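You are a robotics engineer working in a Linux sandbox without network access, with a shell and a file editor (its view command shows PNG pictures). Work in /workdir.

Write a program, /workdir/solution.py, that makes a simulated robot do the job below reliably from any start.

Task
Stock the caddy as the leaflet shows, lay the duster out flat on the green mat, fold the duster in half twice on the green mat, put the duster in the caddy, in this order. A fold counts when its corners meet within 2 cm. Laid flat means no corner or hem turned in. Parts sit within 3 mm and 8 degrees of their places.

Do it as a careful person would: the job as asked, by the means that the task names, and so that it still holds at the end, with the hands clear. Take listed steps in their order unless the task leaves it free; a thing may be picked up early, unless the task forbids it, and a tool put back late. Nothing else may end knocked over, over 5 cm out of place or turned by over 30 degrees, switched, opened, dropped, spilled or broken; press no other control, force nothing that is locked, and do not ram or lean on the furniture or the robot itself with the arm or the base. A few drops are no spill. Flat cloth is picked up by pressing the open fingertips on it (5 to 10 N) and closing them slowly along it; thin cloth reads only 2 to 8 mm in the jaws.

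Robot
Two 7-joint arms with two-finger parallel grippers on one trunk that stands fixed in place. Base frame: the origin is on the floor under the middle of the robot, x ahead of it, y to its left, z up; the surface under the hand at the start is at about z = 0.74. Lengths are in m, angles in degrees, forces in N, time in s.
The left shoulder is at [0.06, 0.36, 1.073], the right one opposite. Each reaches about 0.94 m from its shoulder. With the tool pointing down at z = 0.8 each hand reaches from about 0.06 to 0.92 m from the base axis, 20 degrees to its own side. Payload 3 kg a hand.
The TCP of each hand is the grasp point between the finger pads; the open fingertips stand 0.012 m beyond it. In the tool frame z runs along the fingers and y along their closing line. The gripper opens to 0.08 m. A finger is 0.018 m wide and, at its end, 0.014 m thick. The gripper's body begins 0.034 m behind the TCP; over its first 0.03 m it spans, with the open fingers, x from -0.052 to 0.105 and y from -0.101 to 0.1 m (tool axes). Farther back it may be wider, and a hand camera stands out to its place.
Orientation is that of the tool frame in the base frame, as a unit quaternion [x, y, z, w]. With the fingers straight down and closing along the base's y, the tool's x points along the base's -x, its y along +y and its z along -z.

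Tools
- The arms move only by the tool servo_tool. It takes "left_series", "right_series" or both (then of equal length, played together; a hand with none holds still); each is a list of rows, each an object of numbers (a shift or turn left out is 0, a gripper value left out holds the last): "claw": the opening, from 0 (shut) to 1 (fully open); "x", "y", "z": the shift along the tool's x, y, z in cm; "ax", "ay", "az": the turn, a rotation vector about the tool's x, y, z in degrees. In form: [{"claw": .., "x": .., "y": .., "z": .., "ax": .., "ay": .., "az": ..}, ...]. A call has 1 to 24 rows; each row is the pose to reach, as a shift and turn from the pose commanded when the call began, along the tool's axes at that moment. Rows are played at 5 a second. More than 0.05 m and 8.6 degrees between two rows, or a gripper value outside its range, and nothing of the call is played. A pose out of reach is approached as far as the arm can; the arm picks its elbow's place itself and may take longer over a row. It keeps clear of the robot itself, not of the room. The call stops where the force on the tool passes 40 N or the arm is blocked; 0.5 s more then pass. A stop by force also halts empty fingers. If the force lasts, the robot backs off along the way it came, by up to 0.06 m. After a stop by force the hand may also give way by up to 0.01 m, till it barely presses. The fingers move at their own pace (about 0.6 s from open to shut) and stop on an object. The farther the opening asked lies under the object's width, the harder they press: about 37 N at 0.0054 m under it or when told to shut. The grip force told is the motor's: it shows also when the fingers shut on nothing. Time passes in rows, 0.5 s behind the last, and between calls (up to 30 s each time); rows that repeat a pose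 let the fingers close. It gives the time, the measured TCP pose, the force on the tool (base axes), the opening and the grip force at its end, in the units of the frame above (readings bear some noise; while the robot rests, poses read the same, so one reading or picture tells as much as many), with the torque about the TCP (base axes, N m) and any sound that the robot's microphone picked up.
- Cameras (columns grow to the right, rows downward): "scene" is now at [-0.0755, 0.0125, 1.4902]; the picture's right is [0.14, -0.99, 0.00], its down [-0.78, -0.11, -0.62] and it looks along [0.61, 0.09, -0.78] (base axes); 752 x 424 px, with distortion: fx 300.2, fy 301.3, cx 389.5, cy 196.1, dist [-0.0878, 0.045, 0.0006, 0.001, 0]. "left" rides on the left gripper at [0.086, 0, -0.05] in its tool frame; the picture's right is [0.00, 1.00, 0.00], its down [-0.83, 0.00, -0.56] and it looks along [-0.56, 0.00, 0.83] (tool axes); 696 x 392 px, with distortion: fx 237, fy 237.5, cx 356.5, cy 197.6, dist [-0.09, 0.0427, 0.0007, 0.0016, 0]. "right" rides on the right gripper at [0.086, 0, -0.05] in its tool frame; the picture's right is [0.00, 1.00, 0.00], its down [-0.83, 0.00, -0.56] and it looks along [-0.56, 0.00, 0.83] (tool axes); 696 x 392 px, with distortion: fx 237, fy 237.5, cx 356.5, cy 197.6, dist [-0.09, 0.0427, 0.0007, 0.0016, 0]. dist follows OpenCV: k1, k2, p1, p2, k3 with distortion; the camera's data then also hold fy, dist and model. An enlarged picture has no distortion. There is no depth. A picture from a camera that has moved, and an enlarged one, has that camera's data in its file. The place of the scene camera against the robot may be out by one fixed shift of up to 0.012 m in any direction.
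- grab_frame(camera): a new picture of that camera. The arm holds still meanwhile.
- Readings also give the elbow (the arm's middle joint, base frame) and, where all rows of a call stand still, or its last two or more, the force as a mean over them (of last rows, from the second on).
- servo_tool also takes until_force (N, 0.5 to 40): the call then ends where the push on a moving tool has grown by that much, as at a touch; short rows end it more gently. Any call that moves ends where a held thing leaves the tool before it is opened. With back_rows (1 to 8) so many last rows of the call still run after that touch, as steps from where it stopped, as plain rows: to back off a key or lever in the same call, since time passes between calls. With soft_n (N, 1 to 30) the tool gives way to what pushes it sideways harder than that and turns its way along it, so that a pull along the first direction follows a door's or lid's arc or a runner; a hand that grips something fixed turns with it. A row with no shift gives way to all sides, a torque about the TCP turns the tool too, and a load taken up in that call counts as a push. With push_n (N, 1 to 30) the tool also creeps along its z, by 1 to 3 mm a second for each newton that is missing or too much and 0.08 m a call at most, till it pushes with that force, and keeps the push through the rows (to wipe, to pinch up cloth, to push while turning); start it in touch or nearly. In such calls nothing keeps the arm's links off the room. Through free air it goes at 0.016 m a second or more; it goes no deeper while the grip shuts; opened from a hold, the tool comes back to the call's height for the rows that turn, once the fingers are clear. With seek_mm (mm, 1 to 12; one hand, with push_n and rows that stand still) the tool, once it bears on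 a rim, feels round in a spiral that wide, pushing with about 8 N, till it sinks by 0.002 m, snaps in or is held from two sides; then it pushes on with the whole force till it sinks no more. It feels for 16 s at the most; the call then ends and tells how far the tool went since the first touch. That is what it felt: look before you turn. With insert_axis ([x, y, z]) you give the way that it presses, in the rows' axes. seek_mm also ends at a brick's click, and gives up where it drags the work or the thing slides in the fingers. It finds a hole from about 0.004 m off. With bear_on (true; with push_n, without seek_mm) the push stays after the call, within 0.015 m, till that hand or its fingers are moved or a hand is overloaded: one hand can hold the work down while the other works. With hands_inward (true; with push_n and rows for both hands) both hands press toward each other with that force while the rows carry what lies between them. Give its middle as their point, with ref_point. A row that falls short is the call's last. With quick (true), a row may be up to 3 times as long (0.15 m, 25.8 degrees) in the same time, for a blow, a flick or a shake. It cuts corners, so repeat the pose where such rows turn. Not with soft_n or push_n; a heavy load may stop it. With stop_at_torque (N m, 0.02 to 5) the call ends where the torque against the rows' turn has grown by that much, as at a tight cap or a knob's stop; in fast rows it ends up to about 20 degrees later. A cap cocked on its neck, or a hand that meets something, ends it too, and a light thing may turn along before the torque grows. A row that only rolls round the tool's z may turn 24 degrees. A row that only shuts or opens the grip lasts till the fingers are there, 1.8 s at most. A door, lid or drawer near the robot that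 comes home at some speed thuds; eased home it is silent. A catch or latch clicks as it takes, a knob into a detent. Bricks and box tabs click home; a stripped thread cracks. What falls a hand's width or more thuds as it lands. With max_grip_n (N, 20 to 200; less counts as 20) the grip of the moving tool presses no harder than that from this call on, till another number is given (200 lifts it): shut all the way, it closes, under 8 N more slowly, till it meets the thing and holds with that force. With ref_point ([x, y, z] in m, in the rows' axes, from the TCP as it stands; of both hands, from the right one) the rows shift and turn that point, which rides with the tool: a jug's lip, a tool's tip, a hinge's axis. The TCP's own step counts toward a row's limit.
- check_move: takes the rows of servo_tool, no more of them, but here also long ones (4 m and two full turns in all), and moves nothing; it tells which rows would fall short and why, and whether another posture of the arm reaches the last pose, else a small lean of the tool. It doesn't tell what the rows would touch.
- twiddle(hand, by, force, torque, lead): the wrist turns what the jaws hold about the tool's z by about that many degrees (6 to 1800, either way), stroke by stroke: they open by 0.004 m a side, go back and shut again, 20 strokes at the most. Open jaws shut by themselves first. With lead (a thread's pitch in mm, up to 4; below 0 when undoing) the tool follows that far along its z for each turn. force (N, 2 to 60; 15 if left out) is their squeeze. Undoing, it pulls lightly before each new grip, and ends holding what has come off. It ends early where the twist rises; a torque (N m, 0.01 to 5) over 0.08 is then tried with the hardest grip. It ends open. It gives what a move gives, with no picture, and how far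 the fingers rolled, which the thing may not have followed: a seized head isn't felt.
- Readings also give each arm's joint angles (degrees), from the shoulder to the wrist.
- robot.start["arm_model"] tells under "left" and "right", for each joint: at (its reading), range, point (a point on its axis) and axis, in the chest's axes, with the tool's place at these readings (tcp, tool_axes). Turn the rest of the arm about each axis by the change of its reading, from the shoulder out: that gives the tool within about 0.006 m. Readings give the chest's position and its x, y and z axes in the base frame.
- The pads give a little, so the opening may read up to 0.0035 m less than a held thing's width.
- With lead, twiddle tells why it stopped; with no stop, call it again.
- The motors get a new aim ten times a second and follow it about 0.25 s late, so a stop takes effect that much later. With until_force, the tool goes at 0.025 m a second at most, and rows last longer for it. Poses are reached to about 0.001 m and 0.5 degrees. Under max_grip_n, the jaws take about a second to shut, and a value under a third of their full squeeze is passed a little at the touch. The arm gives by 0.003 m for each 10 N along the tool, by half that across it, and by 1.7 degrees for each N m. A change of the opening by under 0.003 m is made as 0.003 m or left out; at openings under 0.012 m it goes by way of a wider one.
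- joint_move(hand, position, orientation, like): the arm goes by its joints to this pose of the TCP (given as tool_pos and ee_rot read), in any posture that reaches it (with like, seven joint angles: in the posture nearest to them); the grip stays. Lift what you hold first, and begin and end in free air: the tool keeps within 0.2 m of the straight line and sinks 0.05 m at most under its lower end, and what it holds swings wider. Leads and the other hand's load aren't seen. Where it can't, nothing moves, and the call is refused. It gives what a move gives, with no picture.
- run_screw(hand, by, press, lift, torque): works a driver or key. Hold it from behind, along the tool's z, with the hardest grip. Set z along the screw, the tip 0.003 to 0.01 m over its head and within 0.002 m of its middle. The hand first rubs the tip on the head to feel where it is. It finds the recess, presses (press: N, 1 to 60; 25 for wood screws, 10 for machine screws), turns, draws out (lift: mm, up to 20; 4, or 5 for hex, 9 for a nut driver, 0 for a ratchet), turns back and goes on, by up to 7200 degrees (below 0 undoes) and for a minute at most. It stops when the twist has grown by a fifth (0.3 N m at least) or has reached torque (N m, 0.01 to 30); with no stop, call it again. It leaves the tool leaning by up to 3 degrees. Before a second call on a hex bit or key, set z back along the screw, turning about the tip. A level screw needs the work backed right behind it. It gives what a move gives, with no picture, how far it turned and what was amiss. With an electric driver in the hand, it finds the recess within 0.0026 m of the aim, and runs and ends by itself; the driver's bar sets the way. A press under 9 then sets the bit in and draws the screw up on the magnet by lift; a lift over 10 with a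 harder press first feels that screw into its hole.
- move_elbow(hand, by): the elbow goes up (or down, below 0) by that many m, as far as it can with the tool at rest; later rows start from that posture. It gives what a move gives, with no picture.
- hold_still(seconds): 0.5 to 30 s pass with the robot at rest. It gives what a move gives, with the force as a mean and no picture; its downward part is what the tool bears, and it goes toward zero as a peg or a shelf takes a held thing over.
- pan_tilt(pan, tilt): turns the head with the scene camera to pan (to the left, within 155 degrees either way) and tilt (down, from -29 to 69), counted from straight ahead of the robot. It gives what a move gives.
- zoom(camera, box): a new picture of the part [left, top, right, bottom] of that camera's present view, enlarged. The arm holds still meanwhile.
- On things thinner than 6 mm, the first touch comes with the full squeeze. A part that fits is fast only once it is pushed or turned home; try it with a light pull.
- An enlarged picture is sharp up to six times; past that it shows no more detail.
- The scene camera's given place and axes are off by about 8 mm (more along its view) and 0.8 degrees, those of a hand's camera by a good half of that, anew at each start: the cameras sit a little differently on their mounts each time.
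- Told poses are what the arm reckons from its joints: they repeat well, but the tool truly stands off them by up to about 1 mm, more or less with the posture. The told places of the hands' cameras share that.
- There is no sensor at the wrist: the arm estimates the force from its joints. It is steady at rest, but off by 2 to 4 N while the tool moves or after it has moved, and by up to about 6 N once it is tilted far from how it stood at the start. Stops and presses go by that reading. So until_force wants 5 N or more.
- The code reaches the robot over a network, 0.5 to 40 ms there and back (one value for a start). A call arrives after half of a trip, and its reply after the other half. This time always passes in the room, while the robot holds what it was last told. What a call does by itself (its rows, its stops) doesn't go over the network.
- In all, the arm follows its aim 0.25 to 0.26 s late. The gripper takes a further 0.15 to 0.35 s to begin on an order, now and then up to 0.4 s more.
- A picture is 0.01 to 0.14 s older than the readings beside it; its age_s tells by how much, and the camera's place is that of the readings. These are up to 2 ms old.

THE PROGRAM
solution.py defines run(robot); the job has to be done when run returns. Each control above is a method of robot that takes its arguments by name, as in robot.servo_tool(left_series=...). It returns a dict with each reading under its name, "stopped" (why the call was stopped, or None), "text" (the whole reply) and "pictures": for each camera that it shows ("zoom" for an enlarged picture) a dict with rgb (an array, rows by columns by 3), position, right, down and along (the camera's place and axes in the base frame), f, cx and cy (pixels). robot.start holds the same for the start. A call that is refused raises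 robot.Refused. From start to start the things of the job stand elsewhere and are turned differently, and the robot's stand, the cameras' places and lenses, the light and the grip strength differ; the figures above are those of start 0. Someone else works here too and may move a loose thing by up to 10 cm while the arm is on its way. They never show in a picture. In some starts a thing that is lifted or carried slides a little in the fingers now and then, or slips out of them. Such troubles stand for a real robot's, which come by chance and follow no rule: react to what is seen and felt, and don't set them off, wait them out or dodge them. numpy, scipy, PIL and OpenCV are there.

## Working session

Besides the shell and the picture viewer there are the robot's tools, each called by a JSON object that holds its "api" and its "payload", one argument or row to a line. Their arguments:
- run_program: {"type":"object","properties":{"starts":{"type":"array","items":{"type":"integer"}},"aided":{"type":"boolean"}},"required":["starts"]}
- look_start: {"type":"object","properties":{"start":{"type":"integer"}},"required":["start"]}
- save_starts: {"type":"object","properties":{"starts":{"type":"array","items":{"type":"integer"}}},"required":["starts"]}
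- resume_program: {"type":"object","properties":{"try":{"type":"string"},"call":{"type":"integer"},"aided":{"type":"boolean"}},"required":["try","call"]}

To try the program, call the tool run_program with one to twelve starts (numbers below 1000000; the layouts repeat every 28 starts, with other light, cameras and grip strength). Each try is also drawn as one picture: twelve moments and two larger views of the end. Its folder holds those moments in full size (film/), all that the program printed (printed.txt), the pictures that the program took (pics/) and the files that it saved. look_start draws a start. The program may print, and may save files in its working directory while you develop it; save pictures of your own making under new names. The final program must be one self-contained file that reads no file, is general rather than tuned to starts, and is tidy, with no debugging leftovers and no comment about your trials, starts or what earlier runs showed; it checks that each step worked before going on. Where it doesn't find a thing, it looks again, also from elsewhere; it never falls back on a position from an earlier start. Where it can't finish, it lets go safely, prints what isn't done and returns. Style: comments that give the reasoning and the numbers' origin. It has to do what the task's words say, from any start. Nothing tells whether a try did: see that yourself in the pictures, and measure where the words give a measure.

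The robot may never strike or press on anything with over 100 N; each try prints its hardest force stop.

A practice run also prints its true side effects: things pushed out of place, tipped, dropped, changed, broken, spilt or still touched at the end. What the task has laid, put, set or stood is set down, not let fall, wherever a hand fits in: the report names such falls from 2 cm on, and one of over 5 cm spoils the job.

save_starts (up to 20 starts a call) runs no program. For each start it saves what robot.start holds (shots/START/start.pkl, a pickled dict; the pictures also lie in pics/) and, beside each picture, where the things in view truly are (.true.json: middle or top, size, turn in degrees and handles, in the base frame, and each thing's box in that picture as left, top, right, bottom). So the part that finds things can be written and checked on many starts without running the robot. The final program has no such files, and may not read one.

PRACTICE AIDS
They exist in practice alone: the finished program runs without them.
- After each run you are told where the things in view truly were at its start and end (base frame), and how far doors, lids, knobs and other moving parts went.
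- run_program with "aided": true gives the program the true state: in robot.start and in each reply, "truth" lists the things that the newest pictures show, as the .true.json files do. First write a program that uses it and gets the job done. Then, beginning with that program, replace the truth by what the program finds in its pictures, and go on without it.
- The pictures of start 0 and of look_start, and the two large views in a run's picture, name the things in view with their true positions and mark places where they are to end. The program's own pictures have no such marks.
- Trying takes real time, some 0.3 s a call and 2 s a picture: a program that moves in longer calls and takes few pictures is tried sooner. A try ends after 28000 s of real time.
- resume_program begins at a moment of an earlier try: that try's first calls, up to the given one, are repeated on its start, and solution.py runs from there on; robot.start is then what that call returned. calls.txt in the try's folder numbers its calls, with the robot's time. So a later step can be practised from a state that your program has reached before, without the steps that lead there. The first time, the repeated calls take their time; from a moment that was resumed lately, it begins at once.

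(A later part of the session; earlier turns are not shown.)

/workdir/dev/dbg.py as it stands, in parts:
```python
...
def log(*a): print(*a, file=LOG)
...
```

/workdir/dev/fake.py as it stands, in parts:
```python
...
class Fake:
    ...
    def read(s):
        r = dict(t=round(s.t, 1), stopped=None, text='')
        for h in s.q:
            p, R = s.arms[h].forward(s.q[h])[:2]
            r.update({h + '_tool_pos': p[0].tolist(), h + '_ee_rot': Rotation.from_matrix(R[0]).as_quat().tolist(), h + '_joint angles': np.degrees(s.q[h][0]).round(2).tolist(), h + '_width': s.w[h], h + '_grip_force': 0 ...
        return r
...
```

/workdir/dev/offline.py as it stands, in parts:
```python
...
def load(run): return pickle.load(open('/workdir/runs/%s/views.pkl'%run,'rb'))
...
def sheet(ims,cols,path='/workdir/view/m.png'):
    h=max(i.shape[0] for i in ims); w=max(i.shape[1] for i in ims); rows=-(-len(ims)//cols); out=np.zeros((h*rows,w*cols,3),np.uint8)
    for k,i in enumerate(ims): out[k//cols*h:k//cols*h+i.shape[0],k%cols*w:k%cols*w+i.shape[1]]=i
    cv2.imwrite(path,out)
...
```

View /workdir/view/m.png

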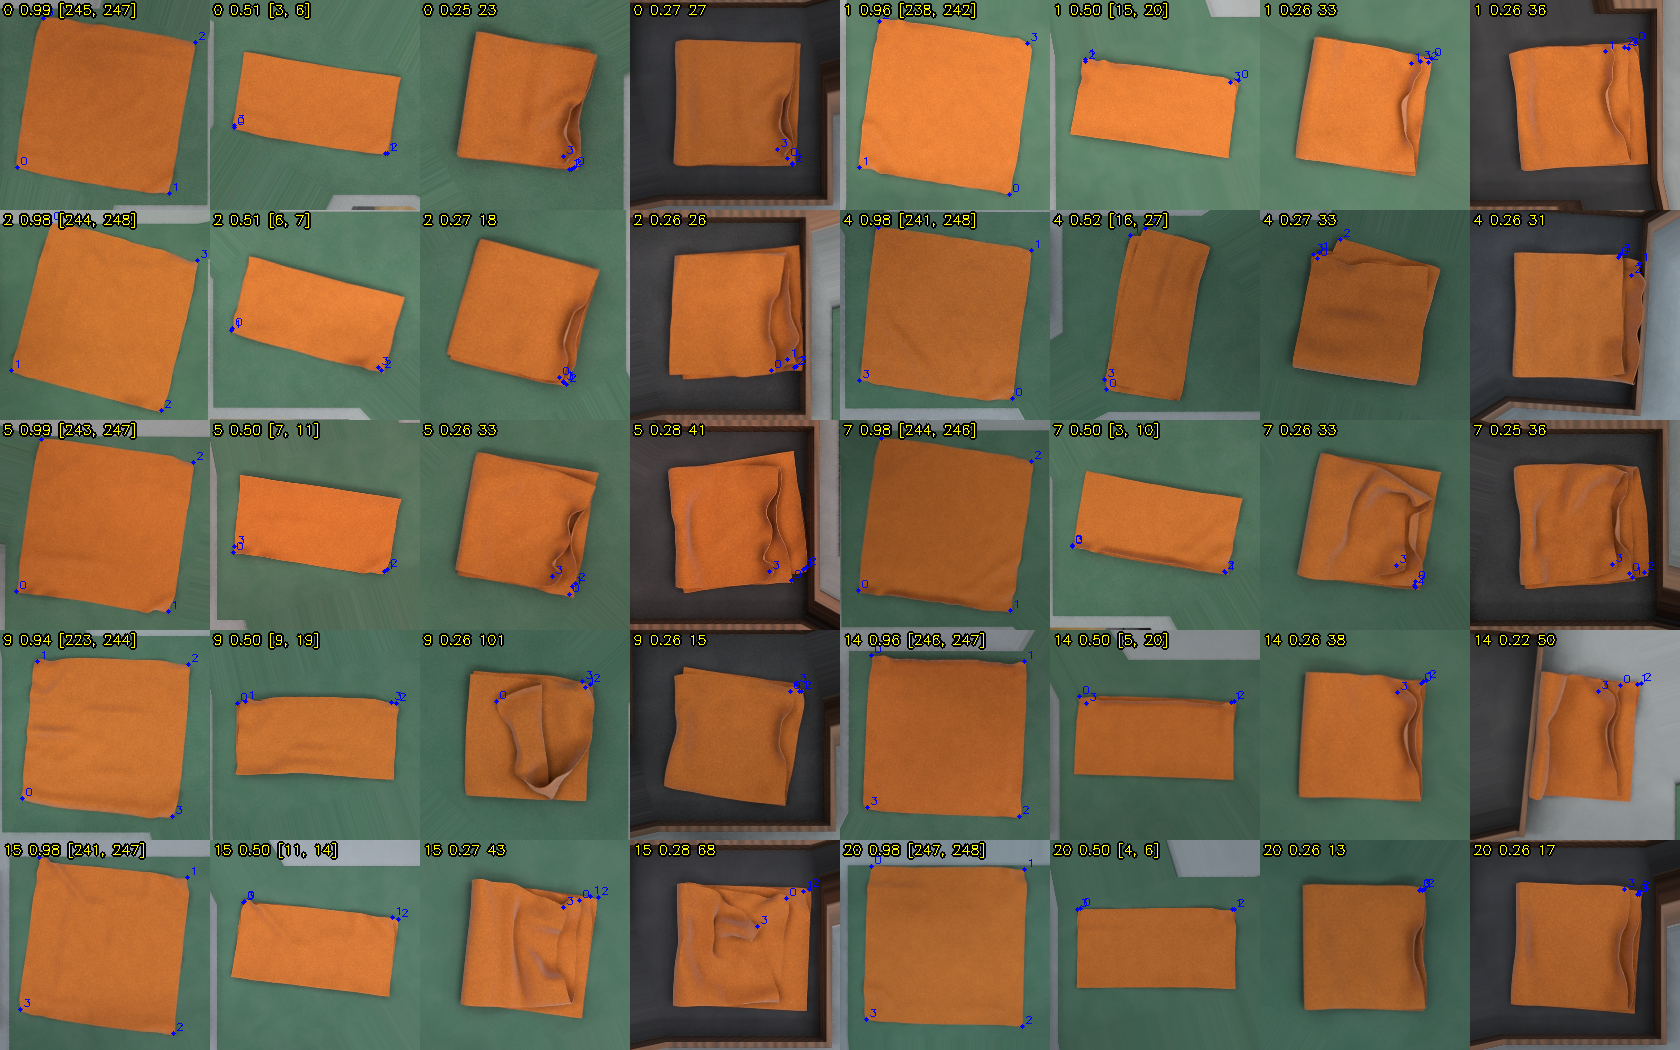

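```bash
cd /workdir; python3 - <<'E'
exec(open('/workdir/dev/offline.py').read())
for run in('071_start14','071_start4'):
    last=None
    for d in load(run):
        for t in d['truth'] or []:
            if t['name']=='caddy':
                k=('top' in t, t.get('top') or t.get('middle'))
                if k!=last and k[0]: print(run,d['last']['t'],k); last=k
ims=[]
for r in (0,1,5,7,9,15):
    fs=sorted(glob.glob('/workdir/runs/071_start%d/c*.jpg'%r)); ims+= [cv2.resize(cv2.imread(f),(320,208)) for f in fs[-2:]]
for r in (5,23,11):
    fs=sorted(glob.glob('/workdir/runs/067_start%d/c*.jpg'%r)); ims+= [cv2.resize(cv2.imread(f),(320,208)) for f in fs[-2:]]
sheet(ims,6)
E
tail -12 runs/071_start14/log.txt | cut -c1-200; tail -12 runs/071_start14/calls.txt | cut -c1-150
```

```text
071_start14 11.9 (True, [0.472, 0.473, 0.746])
071_start14 1084.6 (True, [0.486, 0.59, 0.746])
071_start4 8.9 (True, [0.668, -0.141, 0.746])
071_start4 933.4 (True, [0.694, -0.121, 0.746])
1057.6 call 409 LOOK area 0.263 mid [ 31. -50.] sides [126. 125. 133. 129.] short [0. 0. 3. 2.] real 1280
        truth open 0.26 top 0.031 [[87, -113, 22], [89, -115, 7], [90, -118, 7], [78, -88, 28]] gaps [15, 16, 3, 27, 35, 38]
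FOLD2 409 [0.0374 0.9993]
        pinch left True w 2.9 z 22.6 F [-1.  2. 10.] open 42
1069.8 call 415 take True [('left', [34.0, -20.0], 'slide', 2.9)]
        pinched open 0.23 top 0.029 [[84, -113, 20], [89, -118, 7], [90, -121, 6], [80, -90, 28]] gaps [14, 17, 3, 24, 36, 39]
   call 419 servo_tool | stopped in row 8 (left hand): the force on the tool passed its limit at 40 N (the readings are from after the stop); the commanded pose is now the mea [('left', [-13.0, 310.0,
        let go  [('left', 2.6, [-13.0, 310.0, 42.0])]
1084.6 call 425 LOOK area 0.228 mid [-14. 271.] sides [124. 115. 131. 100.] short [1. 5. 0. 1.] real 1334
        truth open 0.22 top 0.042 [[40, 229, 18], [41, 211, 4], [42, 207, 4], [34, 252, 25]] gaps [22, 26, 4, 24, 46, 50]
STOWED 425
real 1334
414 1068.7 s servo_tool
415 1069.8 s servo_tool
416 1069.8 s grab_frame
417 1069.9 s zoom
418 1075.2 s servo_tool
419 1077.2 s servo_tool
420 1079.0 s servo_tool
421 1080.1 s servo_tool
422 1081.4 s servo_tool
423 1084.6 s servo_tool
424 1084.6 s grab_frame
425 1084.7 s zoomTraceback (most recent call last):
  File "<stdin>", line 11, in <module>
NameError: name 'glob' is not defined. Did you mean: 'blobs'? Or did you forget to import 'glob'?
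```

View /workdir/view/m.png

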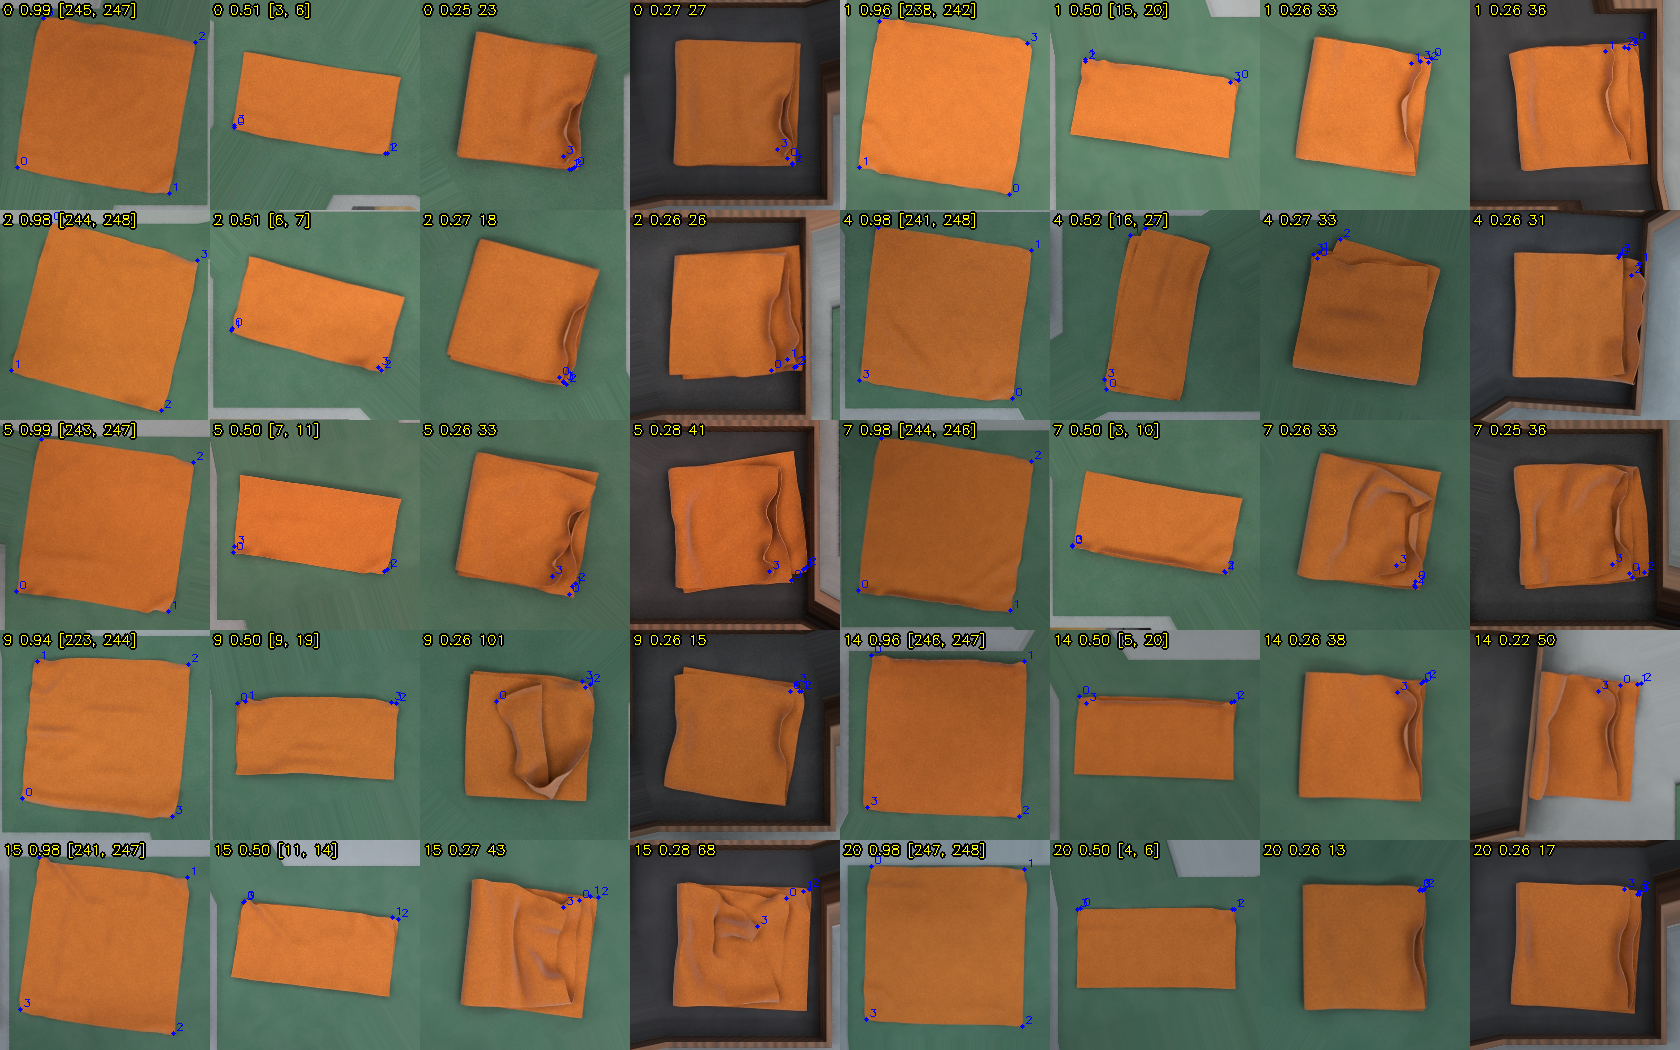

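```bash
cd /workdir; python3 - <<'E'
exec(open('/workdir/dev/offline.py').read())
import glob
ims=[]
for r in (0,1,5,7,9,14):
    fs=sorted(glob.glob('/workdir/runs/071_start%d/c*.jpg'%r)); ims+= [cv2.resize(cv2.imread(f),(300,195)) for f in fs[-2:]]
for r in (5,23,11):
    fs=sorted(glob.glob('/workdir/runs/067_start%d/c*.jpg'%r)); ims+= [cv2.resize(cv2.imread(f),(300,195)) for f in fs[-2:]]
sheet(ims,6)
E
for r in 067 071; do for s in 0 1 2 4 5 7 9 11 14 15 20 23; do echo -n "$r $s: "; sed -n '/^FOLD1/,$p' runs/${r}_start$s/log.txt | grep "pinch \|let go" | sed 's/ \+/ /g; s/open.*//; s/F \[.*//' | tr '\n' '|'; echo; done; done | grep pinch
```

```text
067 0:  pinch right True w 2.7 z 15.8 | let go [('right', 2.7, [-20.0, -74.0, 47.0])]| pinch left True w 8.5 z 16.0 | let go [('left', 3.2, [-15.0, 341.0, 29.0])]|
067 1:  pinch left True w 2.3 z 15.6 | let go [('left', 2.3, [-25.0, -76.0, 48.0])]| pinch right True w 4.6 z 16.5 | let go [('right', 4.6, [-17.0, 329.0, 28.0])]|
067 5:  pinch right True w 2.4 z 15.8 | let go [('right', 2.4, [-13.0, -75.0, 48.0])]| pinch right True w 9.6 z 17.0 | let go [('right', 8.8, [-16.0, 331.0, 28.0])]|
067 9:  pinch right True w 2.7 z 15.2 | let go [('right', 2.7, [-21.0, -83.0, 48.0])]| pinch left True w 10.3 z 16.2 | let go [('left', 9.9, [-15.0, 340.0, 28.0])]|
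067 11:  pinch left True w 2.5 z 15.4 | let go [('left', 2.5, [-16.0, -69.0, 49.0])]| pinch left True w 10.7 z 16.0 | let go [('left', 10.0, [-16.0, 338.0, 28.0])]|
067 20:  pinch right True w 7.4 z 16.3 | let go [('right', 2.3, [1.0, -87.0, 47.0])]| pinch left True w 7.6 z 16.6 | let go [('left', 7.2, [-15.0, 337.0, 29.0])]|
067 23:  pinch right True w 2.5 z 15.5 | let go [('right', 2.5, [42.0, -116.0, 48.0])]| pinch left True w 8.7 z 18.3 | let go [('left', 6.0, [-15.0, 335.0, 29.0])]|
071 0:  pinch right True w 2.7 z 16.5 | let go [('right', 2.5, [-26.0, -79.0, 49.0])]| pinch left True w 10.4 z 18.0 | let go [('left', 10.2, [-15.0, 340.0, 29.0])]|
071 1:  pinch left True w 2.3 z 16.5 | let go [('left', 2.3, [0.0, -75.0, 49.0])]| pinch right True w 3.0 z 18.5 | let go [('right', 2.8, [-16.0, 329.0, 29.0])]|
071 2:  pinch right True w 3.9 z 16.0 | let go [('right', 3.9, [-32.0, -82.0, 49.0])]| pinch left True w 2.0 z 18.4 | let go [('left', 2.0, [-15.0, 332.0, 28.0])]|
071 4:  pinch right True w 2.3 z 16.3 | let go [('right', 2.3, [86.0, 5.0, 49.0])]| pinch right True w 4.6 z 20.6 | let go [('right', 2.9, [-16.0, 340.0, 29.0])]|
071 5:  pinch right True w 2.8 z 16.2 | let go [('right', 2.8, [-20.0, -75.0, 51.0])]| pinch right True w 8.4 z 18.0 | let go [('right', 8.0, [-17.0, 331.0, 29.0])]|
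071 7:  pinch right True w 2.0 z 17.5 | let go [('right', 2.0, [-24.0, -85.0, 48.0])]| pinch left True w 9.0 z 19.2 | let go [('left', 9.0, [-15.0, 338.0, 28.0])]|
071 9:  pinch right True w 2.3 z 15.9 | let go [('right', 2.3, [9.0, -85.0, 50.0])]| pinch left True w 3.0 z 19.6 | let go [('left', 2.7, [-16.0, 340.0, 29.0])]|
071 14:  pinch left True w 3.5 z 16.3 | let go [('left', 3.5, [30.0, -70.0, 50.0])]| pinch left True w 2.9 z 22.6 | let go [('left', 2.6, [-13.0, 310.0, 42.0])]|
071 15:  pinch left True w 2.3 z 19.1 | let go [('left', 1.9, [15.0, -75.0, 47.0])]| pinch left True w 6.1 z 19.3 | let go [('left', 5.5, [-16.0, 341.0, 29.0])]|
071 20:  pinch right True w 3.6 z 16.2 | let go [('right', 3.6, [44.0, -76.0, 49.0])]| pinch left True w 9.0 z 17.9 | let go [('left', 7.6, [-16.0, 337.0, 29.0])]|
```

View /workdir/view/m.png

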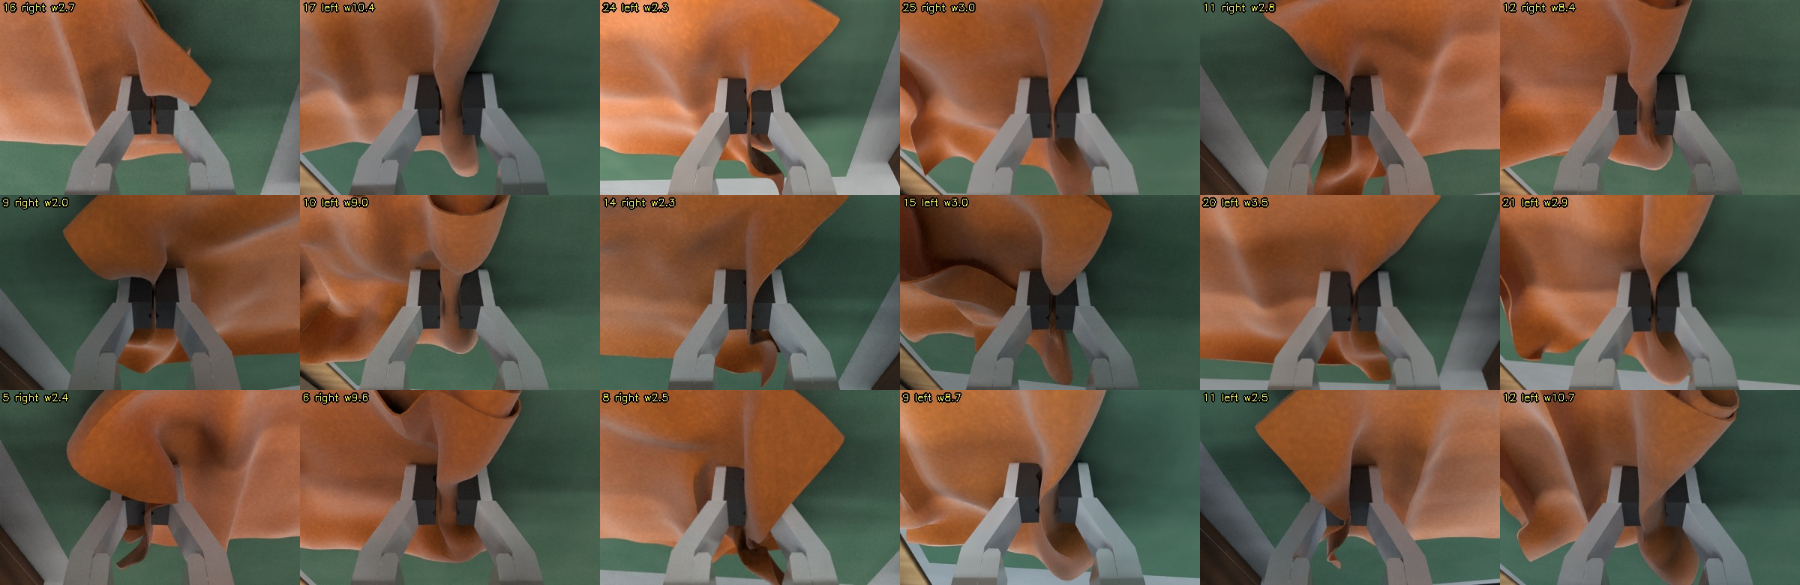

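```bash
cd /workdir; python3 dev/zv.py 280 -2: 067_start0 067_start1 067_start5 067_start9 067_start11 067_start20 067_start23; grep -c . runs/071_start23/log.txt; python3 - <<'E'
import re
L=open('/workdir/runs/071_start23/log.txt').read().split('\n')
for l in L[14:62]: print(l[:230])
E
```

```text
159
        plan 2 span 0.279->0.323 TRI cost 4.8 (45, [0.06, -0.04], 2.8) cpu 4.2
        pinch left True w 6.9 z 16.0 F [1. 0. 3.] open 31
        pinch right True w 1.9 z 15.0 F [0. 1. 5.] open 31
 149.0 call 62 take True [('left', [-110.0, -59.0], 'slide', 6.8), ('right', [169.0, -70.0], 'slide', 1.9)]
        let go span 0.308 [('left', 2.0, [13.0, 131.0, 20.0]), ('right', 1.9, [230.0, -87.0, 21.0])]
 181.7 call 75 LOOK area 0.501 mid [ 87. -11.] sides [215. 346. 194.  74.] short [ 1. 23. 13. 10.] real 267
        truth open 0.48 top 0.023 [[29, -98, 3], [22, 140, 14], [-3, -82, 3], [237, -79, 5]] gaps [238, 35, 223, 208, 307, 240]
        tips [([-2, -82], 0.92, 'c2:1'), ([25, 144], 0.83, 'c1:4'), ([237, -80], 0.78, 'c3:1'), ([246, -60], 0.76, 'c3:21'), ([221, -93], 0.74, 'c3:20')]
        plan 2 span 0.187->0.323 SQUARE cost 3.0 (180, [0.027, -0.036], 12.4) cpu 6.9
        pinch right True w 4.2 z 15.3 F [-1. -0.  6.] open 28
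        pinch left True w 2.0 z 15.9 F [1. 1. 2.] open 31
        let go span 0.187 [('right', 0.0, [14.0, -66.0, 15.0]), ('left', 2.0, [22.0, 122.0, 16.0])]
 222.9 call 89 take False [('right', [15.0, -66.0], 'slide', 40.0), ('left', [22.0, 121.0], 'slide', 40.0)]
 229.7 call 93 LOOK area 0.457 mid [ 94. -11.] sides [199. 344. 159. 107.] short [ 3. 29. 12. 24.] real 326
        truth open 0.45 top 0.029 [[48, -99, 3], [23, 123, 24], [27, -85, 3], [239, -77, 3]] gaps [224, 25, 209, 192, 295, 212]
        tips [([27, -85], 0.88, 'c2:0'), ([30, 129], 0.84, 'c1:9'), ([48, -99], 0.77, 'c0:0'), ([9, 124], 0.76, 'c1:13'), ([247, -59], 0.73, 'c3:19')]
        plan 2 span 0.175->0.323 SQUARE cost 0.9 (180, [0.027, -0.036], 12.4) cpu 4.4
        pinch right True w 8.7 z 16.5 F [1. 1. 6.] open 37
        pinch left True w 2.1 z 16.3 F [1. 1. 1.] open 34
 264.2 call 103 take True [('right', [50.0, -67.0], 'slide', 8.6), ('left', [15.0, 104.0], 'slide', 2.1)]
   call 104 servo_tool | stopped in row 5 (right hand): the held thing left the tool; the commanded pose is now the measured one [('left', [27.0, 101.0, 83.0], [1.0, 2.0, -3.0]), ('right', [60.0, -72.0, 82.0], [1.0, 1.0, 2.0])]
        let go span 0.188 [('right', 0.0, [35.0, -79.0, 18.0]), ('left', 2.1, [31.0, 109.0, 19.0])]
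 279.9 call 112 LOOK area 0.455 mid [94.  5.] sides [202. 337. 186.  81.] short [ 7. 25. 31. 11.] real 396
        truth open 0.44 top 0.030 [[17, -63, 3], [43, 134, 25], [4, -46, 7], [229, -74, 3]] gaps [199, 21, 185, 212, 279, 226]
        tips [([16, -62], 0.87, 'c0:0'), ([2, -44], 0.8, 'c2:2'), ([239, -57], 0.64, 'c3:19'), ([42, 140], 0.54, 'c1:6'), ([211, -85], 0.47, 'c3:21')]
        plan 2 span 0.187->0.323 SQUARE cost 4.7 (180, [0.027, -0.036], 12.4) cpu 4.2
   call 120 servo_tool | stopped in row 24 (right hand): the force on the tool passed its limit at 40 N (the readings are from after the stop); the commanded pose is now the m [('right', [364.0, -653.0, 361.0], [-2.0, -1.0, 3.0])]
   call 121 servo_tool | stopped in row 3 (right hand): the force on the tool passed its limit at 40 N (the readings are from after the stop); the commanded pose is now the me [('right', [365.0, -640.0, 363.0], [-8.0, 1.0, 3.0])]
   call 122 servo_tool | stopped in row 3 (right hand): the force on the tool passed its limit at 47 N (the readings are from after the stop); the commanded pose is now the me [('right', [367.0, -629.0, 365.0], [-7.0, 1.0, 1.0])]
   call 126 servo_tool | stopped in row 2 (right hand): the force on the tool passed its limit at 40 N (the readings are from after the stop); the commanded pose is now the me [('right', [368.0, -626.0, 364.0], [-8.0, -3.0, 1.0])]
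   call 127 servo_tool | stopped in row 2 (right hand): the force on the tool passed its limit at 40 N (the readings are from after the stop); the commanded pose is now the me [('right', [369.0, -624.0, 365.0], [-5.0, 1.0, 4.0])]
   call 128 servo_tool | stopped in row 3 (right hand): the force on the tool passed its limit at 40 N (the readings are from after the stop); the commanded pose is now the me [('right', [371.0, -614.0, 366.0], [0.0, 1.0, 1.0])]
        pinch left True w 2.0 z 15.9 F [0. 2. 1.] open 31
   call 136 servo_tool | right hand out of reach, approached as far as the arm can: row 5 (row 5: the arm would meet the other arm; short by 0.004 m and 0.0 degrees) [('right', [224.0, -66.0, 13.0], [1.0, -0.0, 4.0])]
        model gap 0.033 [([30.0, -43.0, 16.0], [15.7, 25.2, 5.8, 143.8, -21.2, 11.6, 5.7]), ([224.0, -66.0, 13.0], [22.6, 81.0, 41.3, 43.8, -43.6, 66.4, -184.4])]
        pinch right True w 1.6 z 13.7 F [1. 0. 3.] open 28
 353.1 call 137 take True [('left', [30.0, -44.0], 'slide', 2.0), ('right', [216.0, -62.0], 'slide', 1.6)]
   call 140 servo_tool | stopped in row 7 (right hand): the force on the tool changed by as much as was asked; the commanded pose now lies on the row's line, as far along as t [('left', [202.0, 67.0, 310.0], [0.0, 1.0, -3.0]), ('r
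        let go span 0.208 [('left', 2.0, [-64.0, 67.0, 49.0]), ('right', 1.6, [-64.0, -140.0, 49.0])]
   call 146 servo_tool | left hand out of reach, approached as far as the arm can: row 1 (row 1: joint 4 at its end (1 is at the shoulder); short by 0.004 m and 0.0 degrees) [('left', [-113.0, 68.0, 53.0], [2.0, 1.0, -2.0]), ('rig
 386.0 call 151 LOOK area 0.461 mid [-18.   5.] sides [277. 362. 174.  27.] short [ 1. 48.  1. 17.] real 525
        truth open 0.46 top 0.028 [[-94, 62, 3], [119, 88, 25], [-89, 80, 9], [-87, -137, 5]] gaps [215, 19, 208, 199, 305, 217]
        tips [([123, 91], 0.95, 'c1:5'), ([-75, -151], 0.89, 'c3:18'), ([-91, -136], 0.64, 'c3:3'), ([-90, 80], 0.46, 'c2:0'), ([-100, 64], 0.33, 'c0:6')]
        plan 2 span 0.275->0.323 TRI cost 4.8 (45, [0.06, -0.04], 2.8) cpu 2.9
        pinch right True w 1.6 z 15.9 F [1. 2. 6.] open 31
        pinch left True w 8.0 z 15.9 F [1. 3. 2.] open 28
 435.8 call 166 take True [('right', [-76.0, -128.0], 'slide', 1.6), ('left', [102.0, 82.0], 'slide', 8.0)]
   call 169 servo_tool | stopped in row 9 (left hand): the force on the tool changed by as much as was asked; the commanded pose now lies on the row's line, as far along as th [('left', [-156.0, -39.0, 310.0], [1.0, 2.0, -2.0]), (
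```

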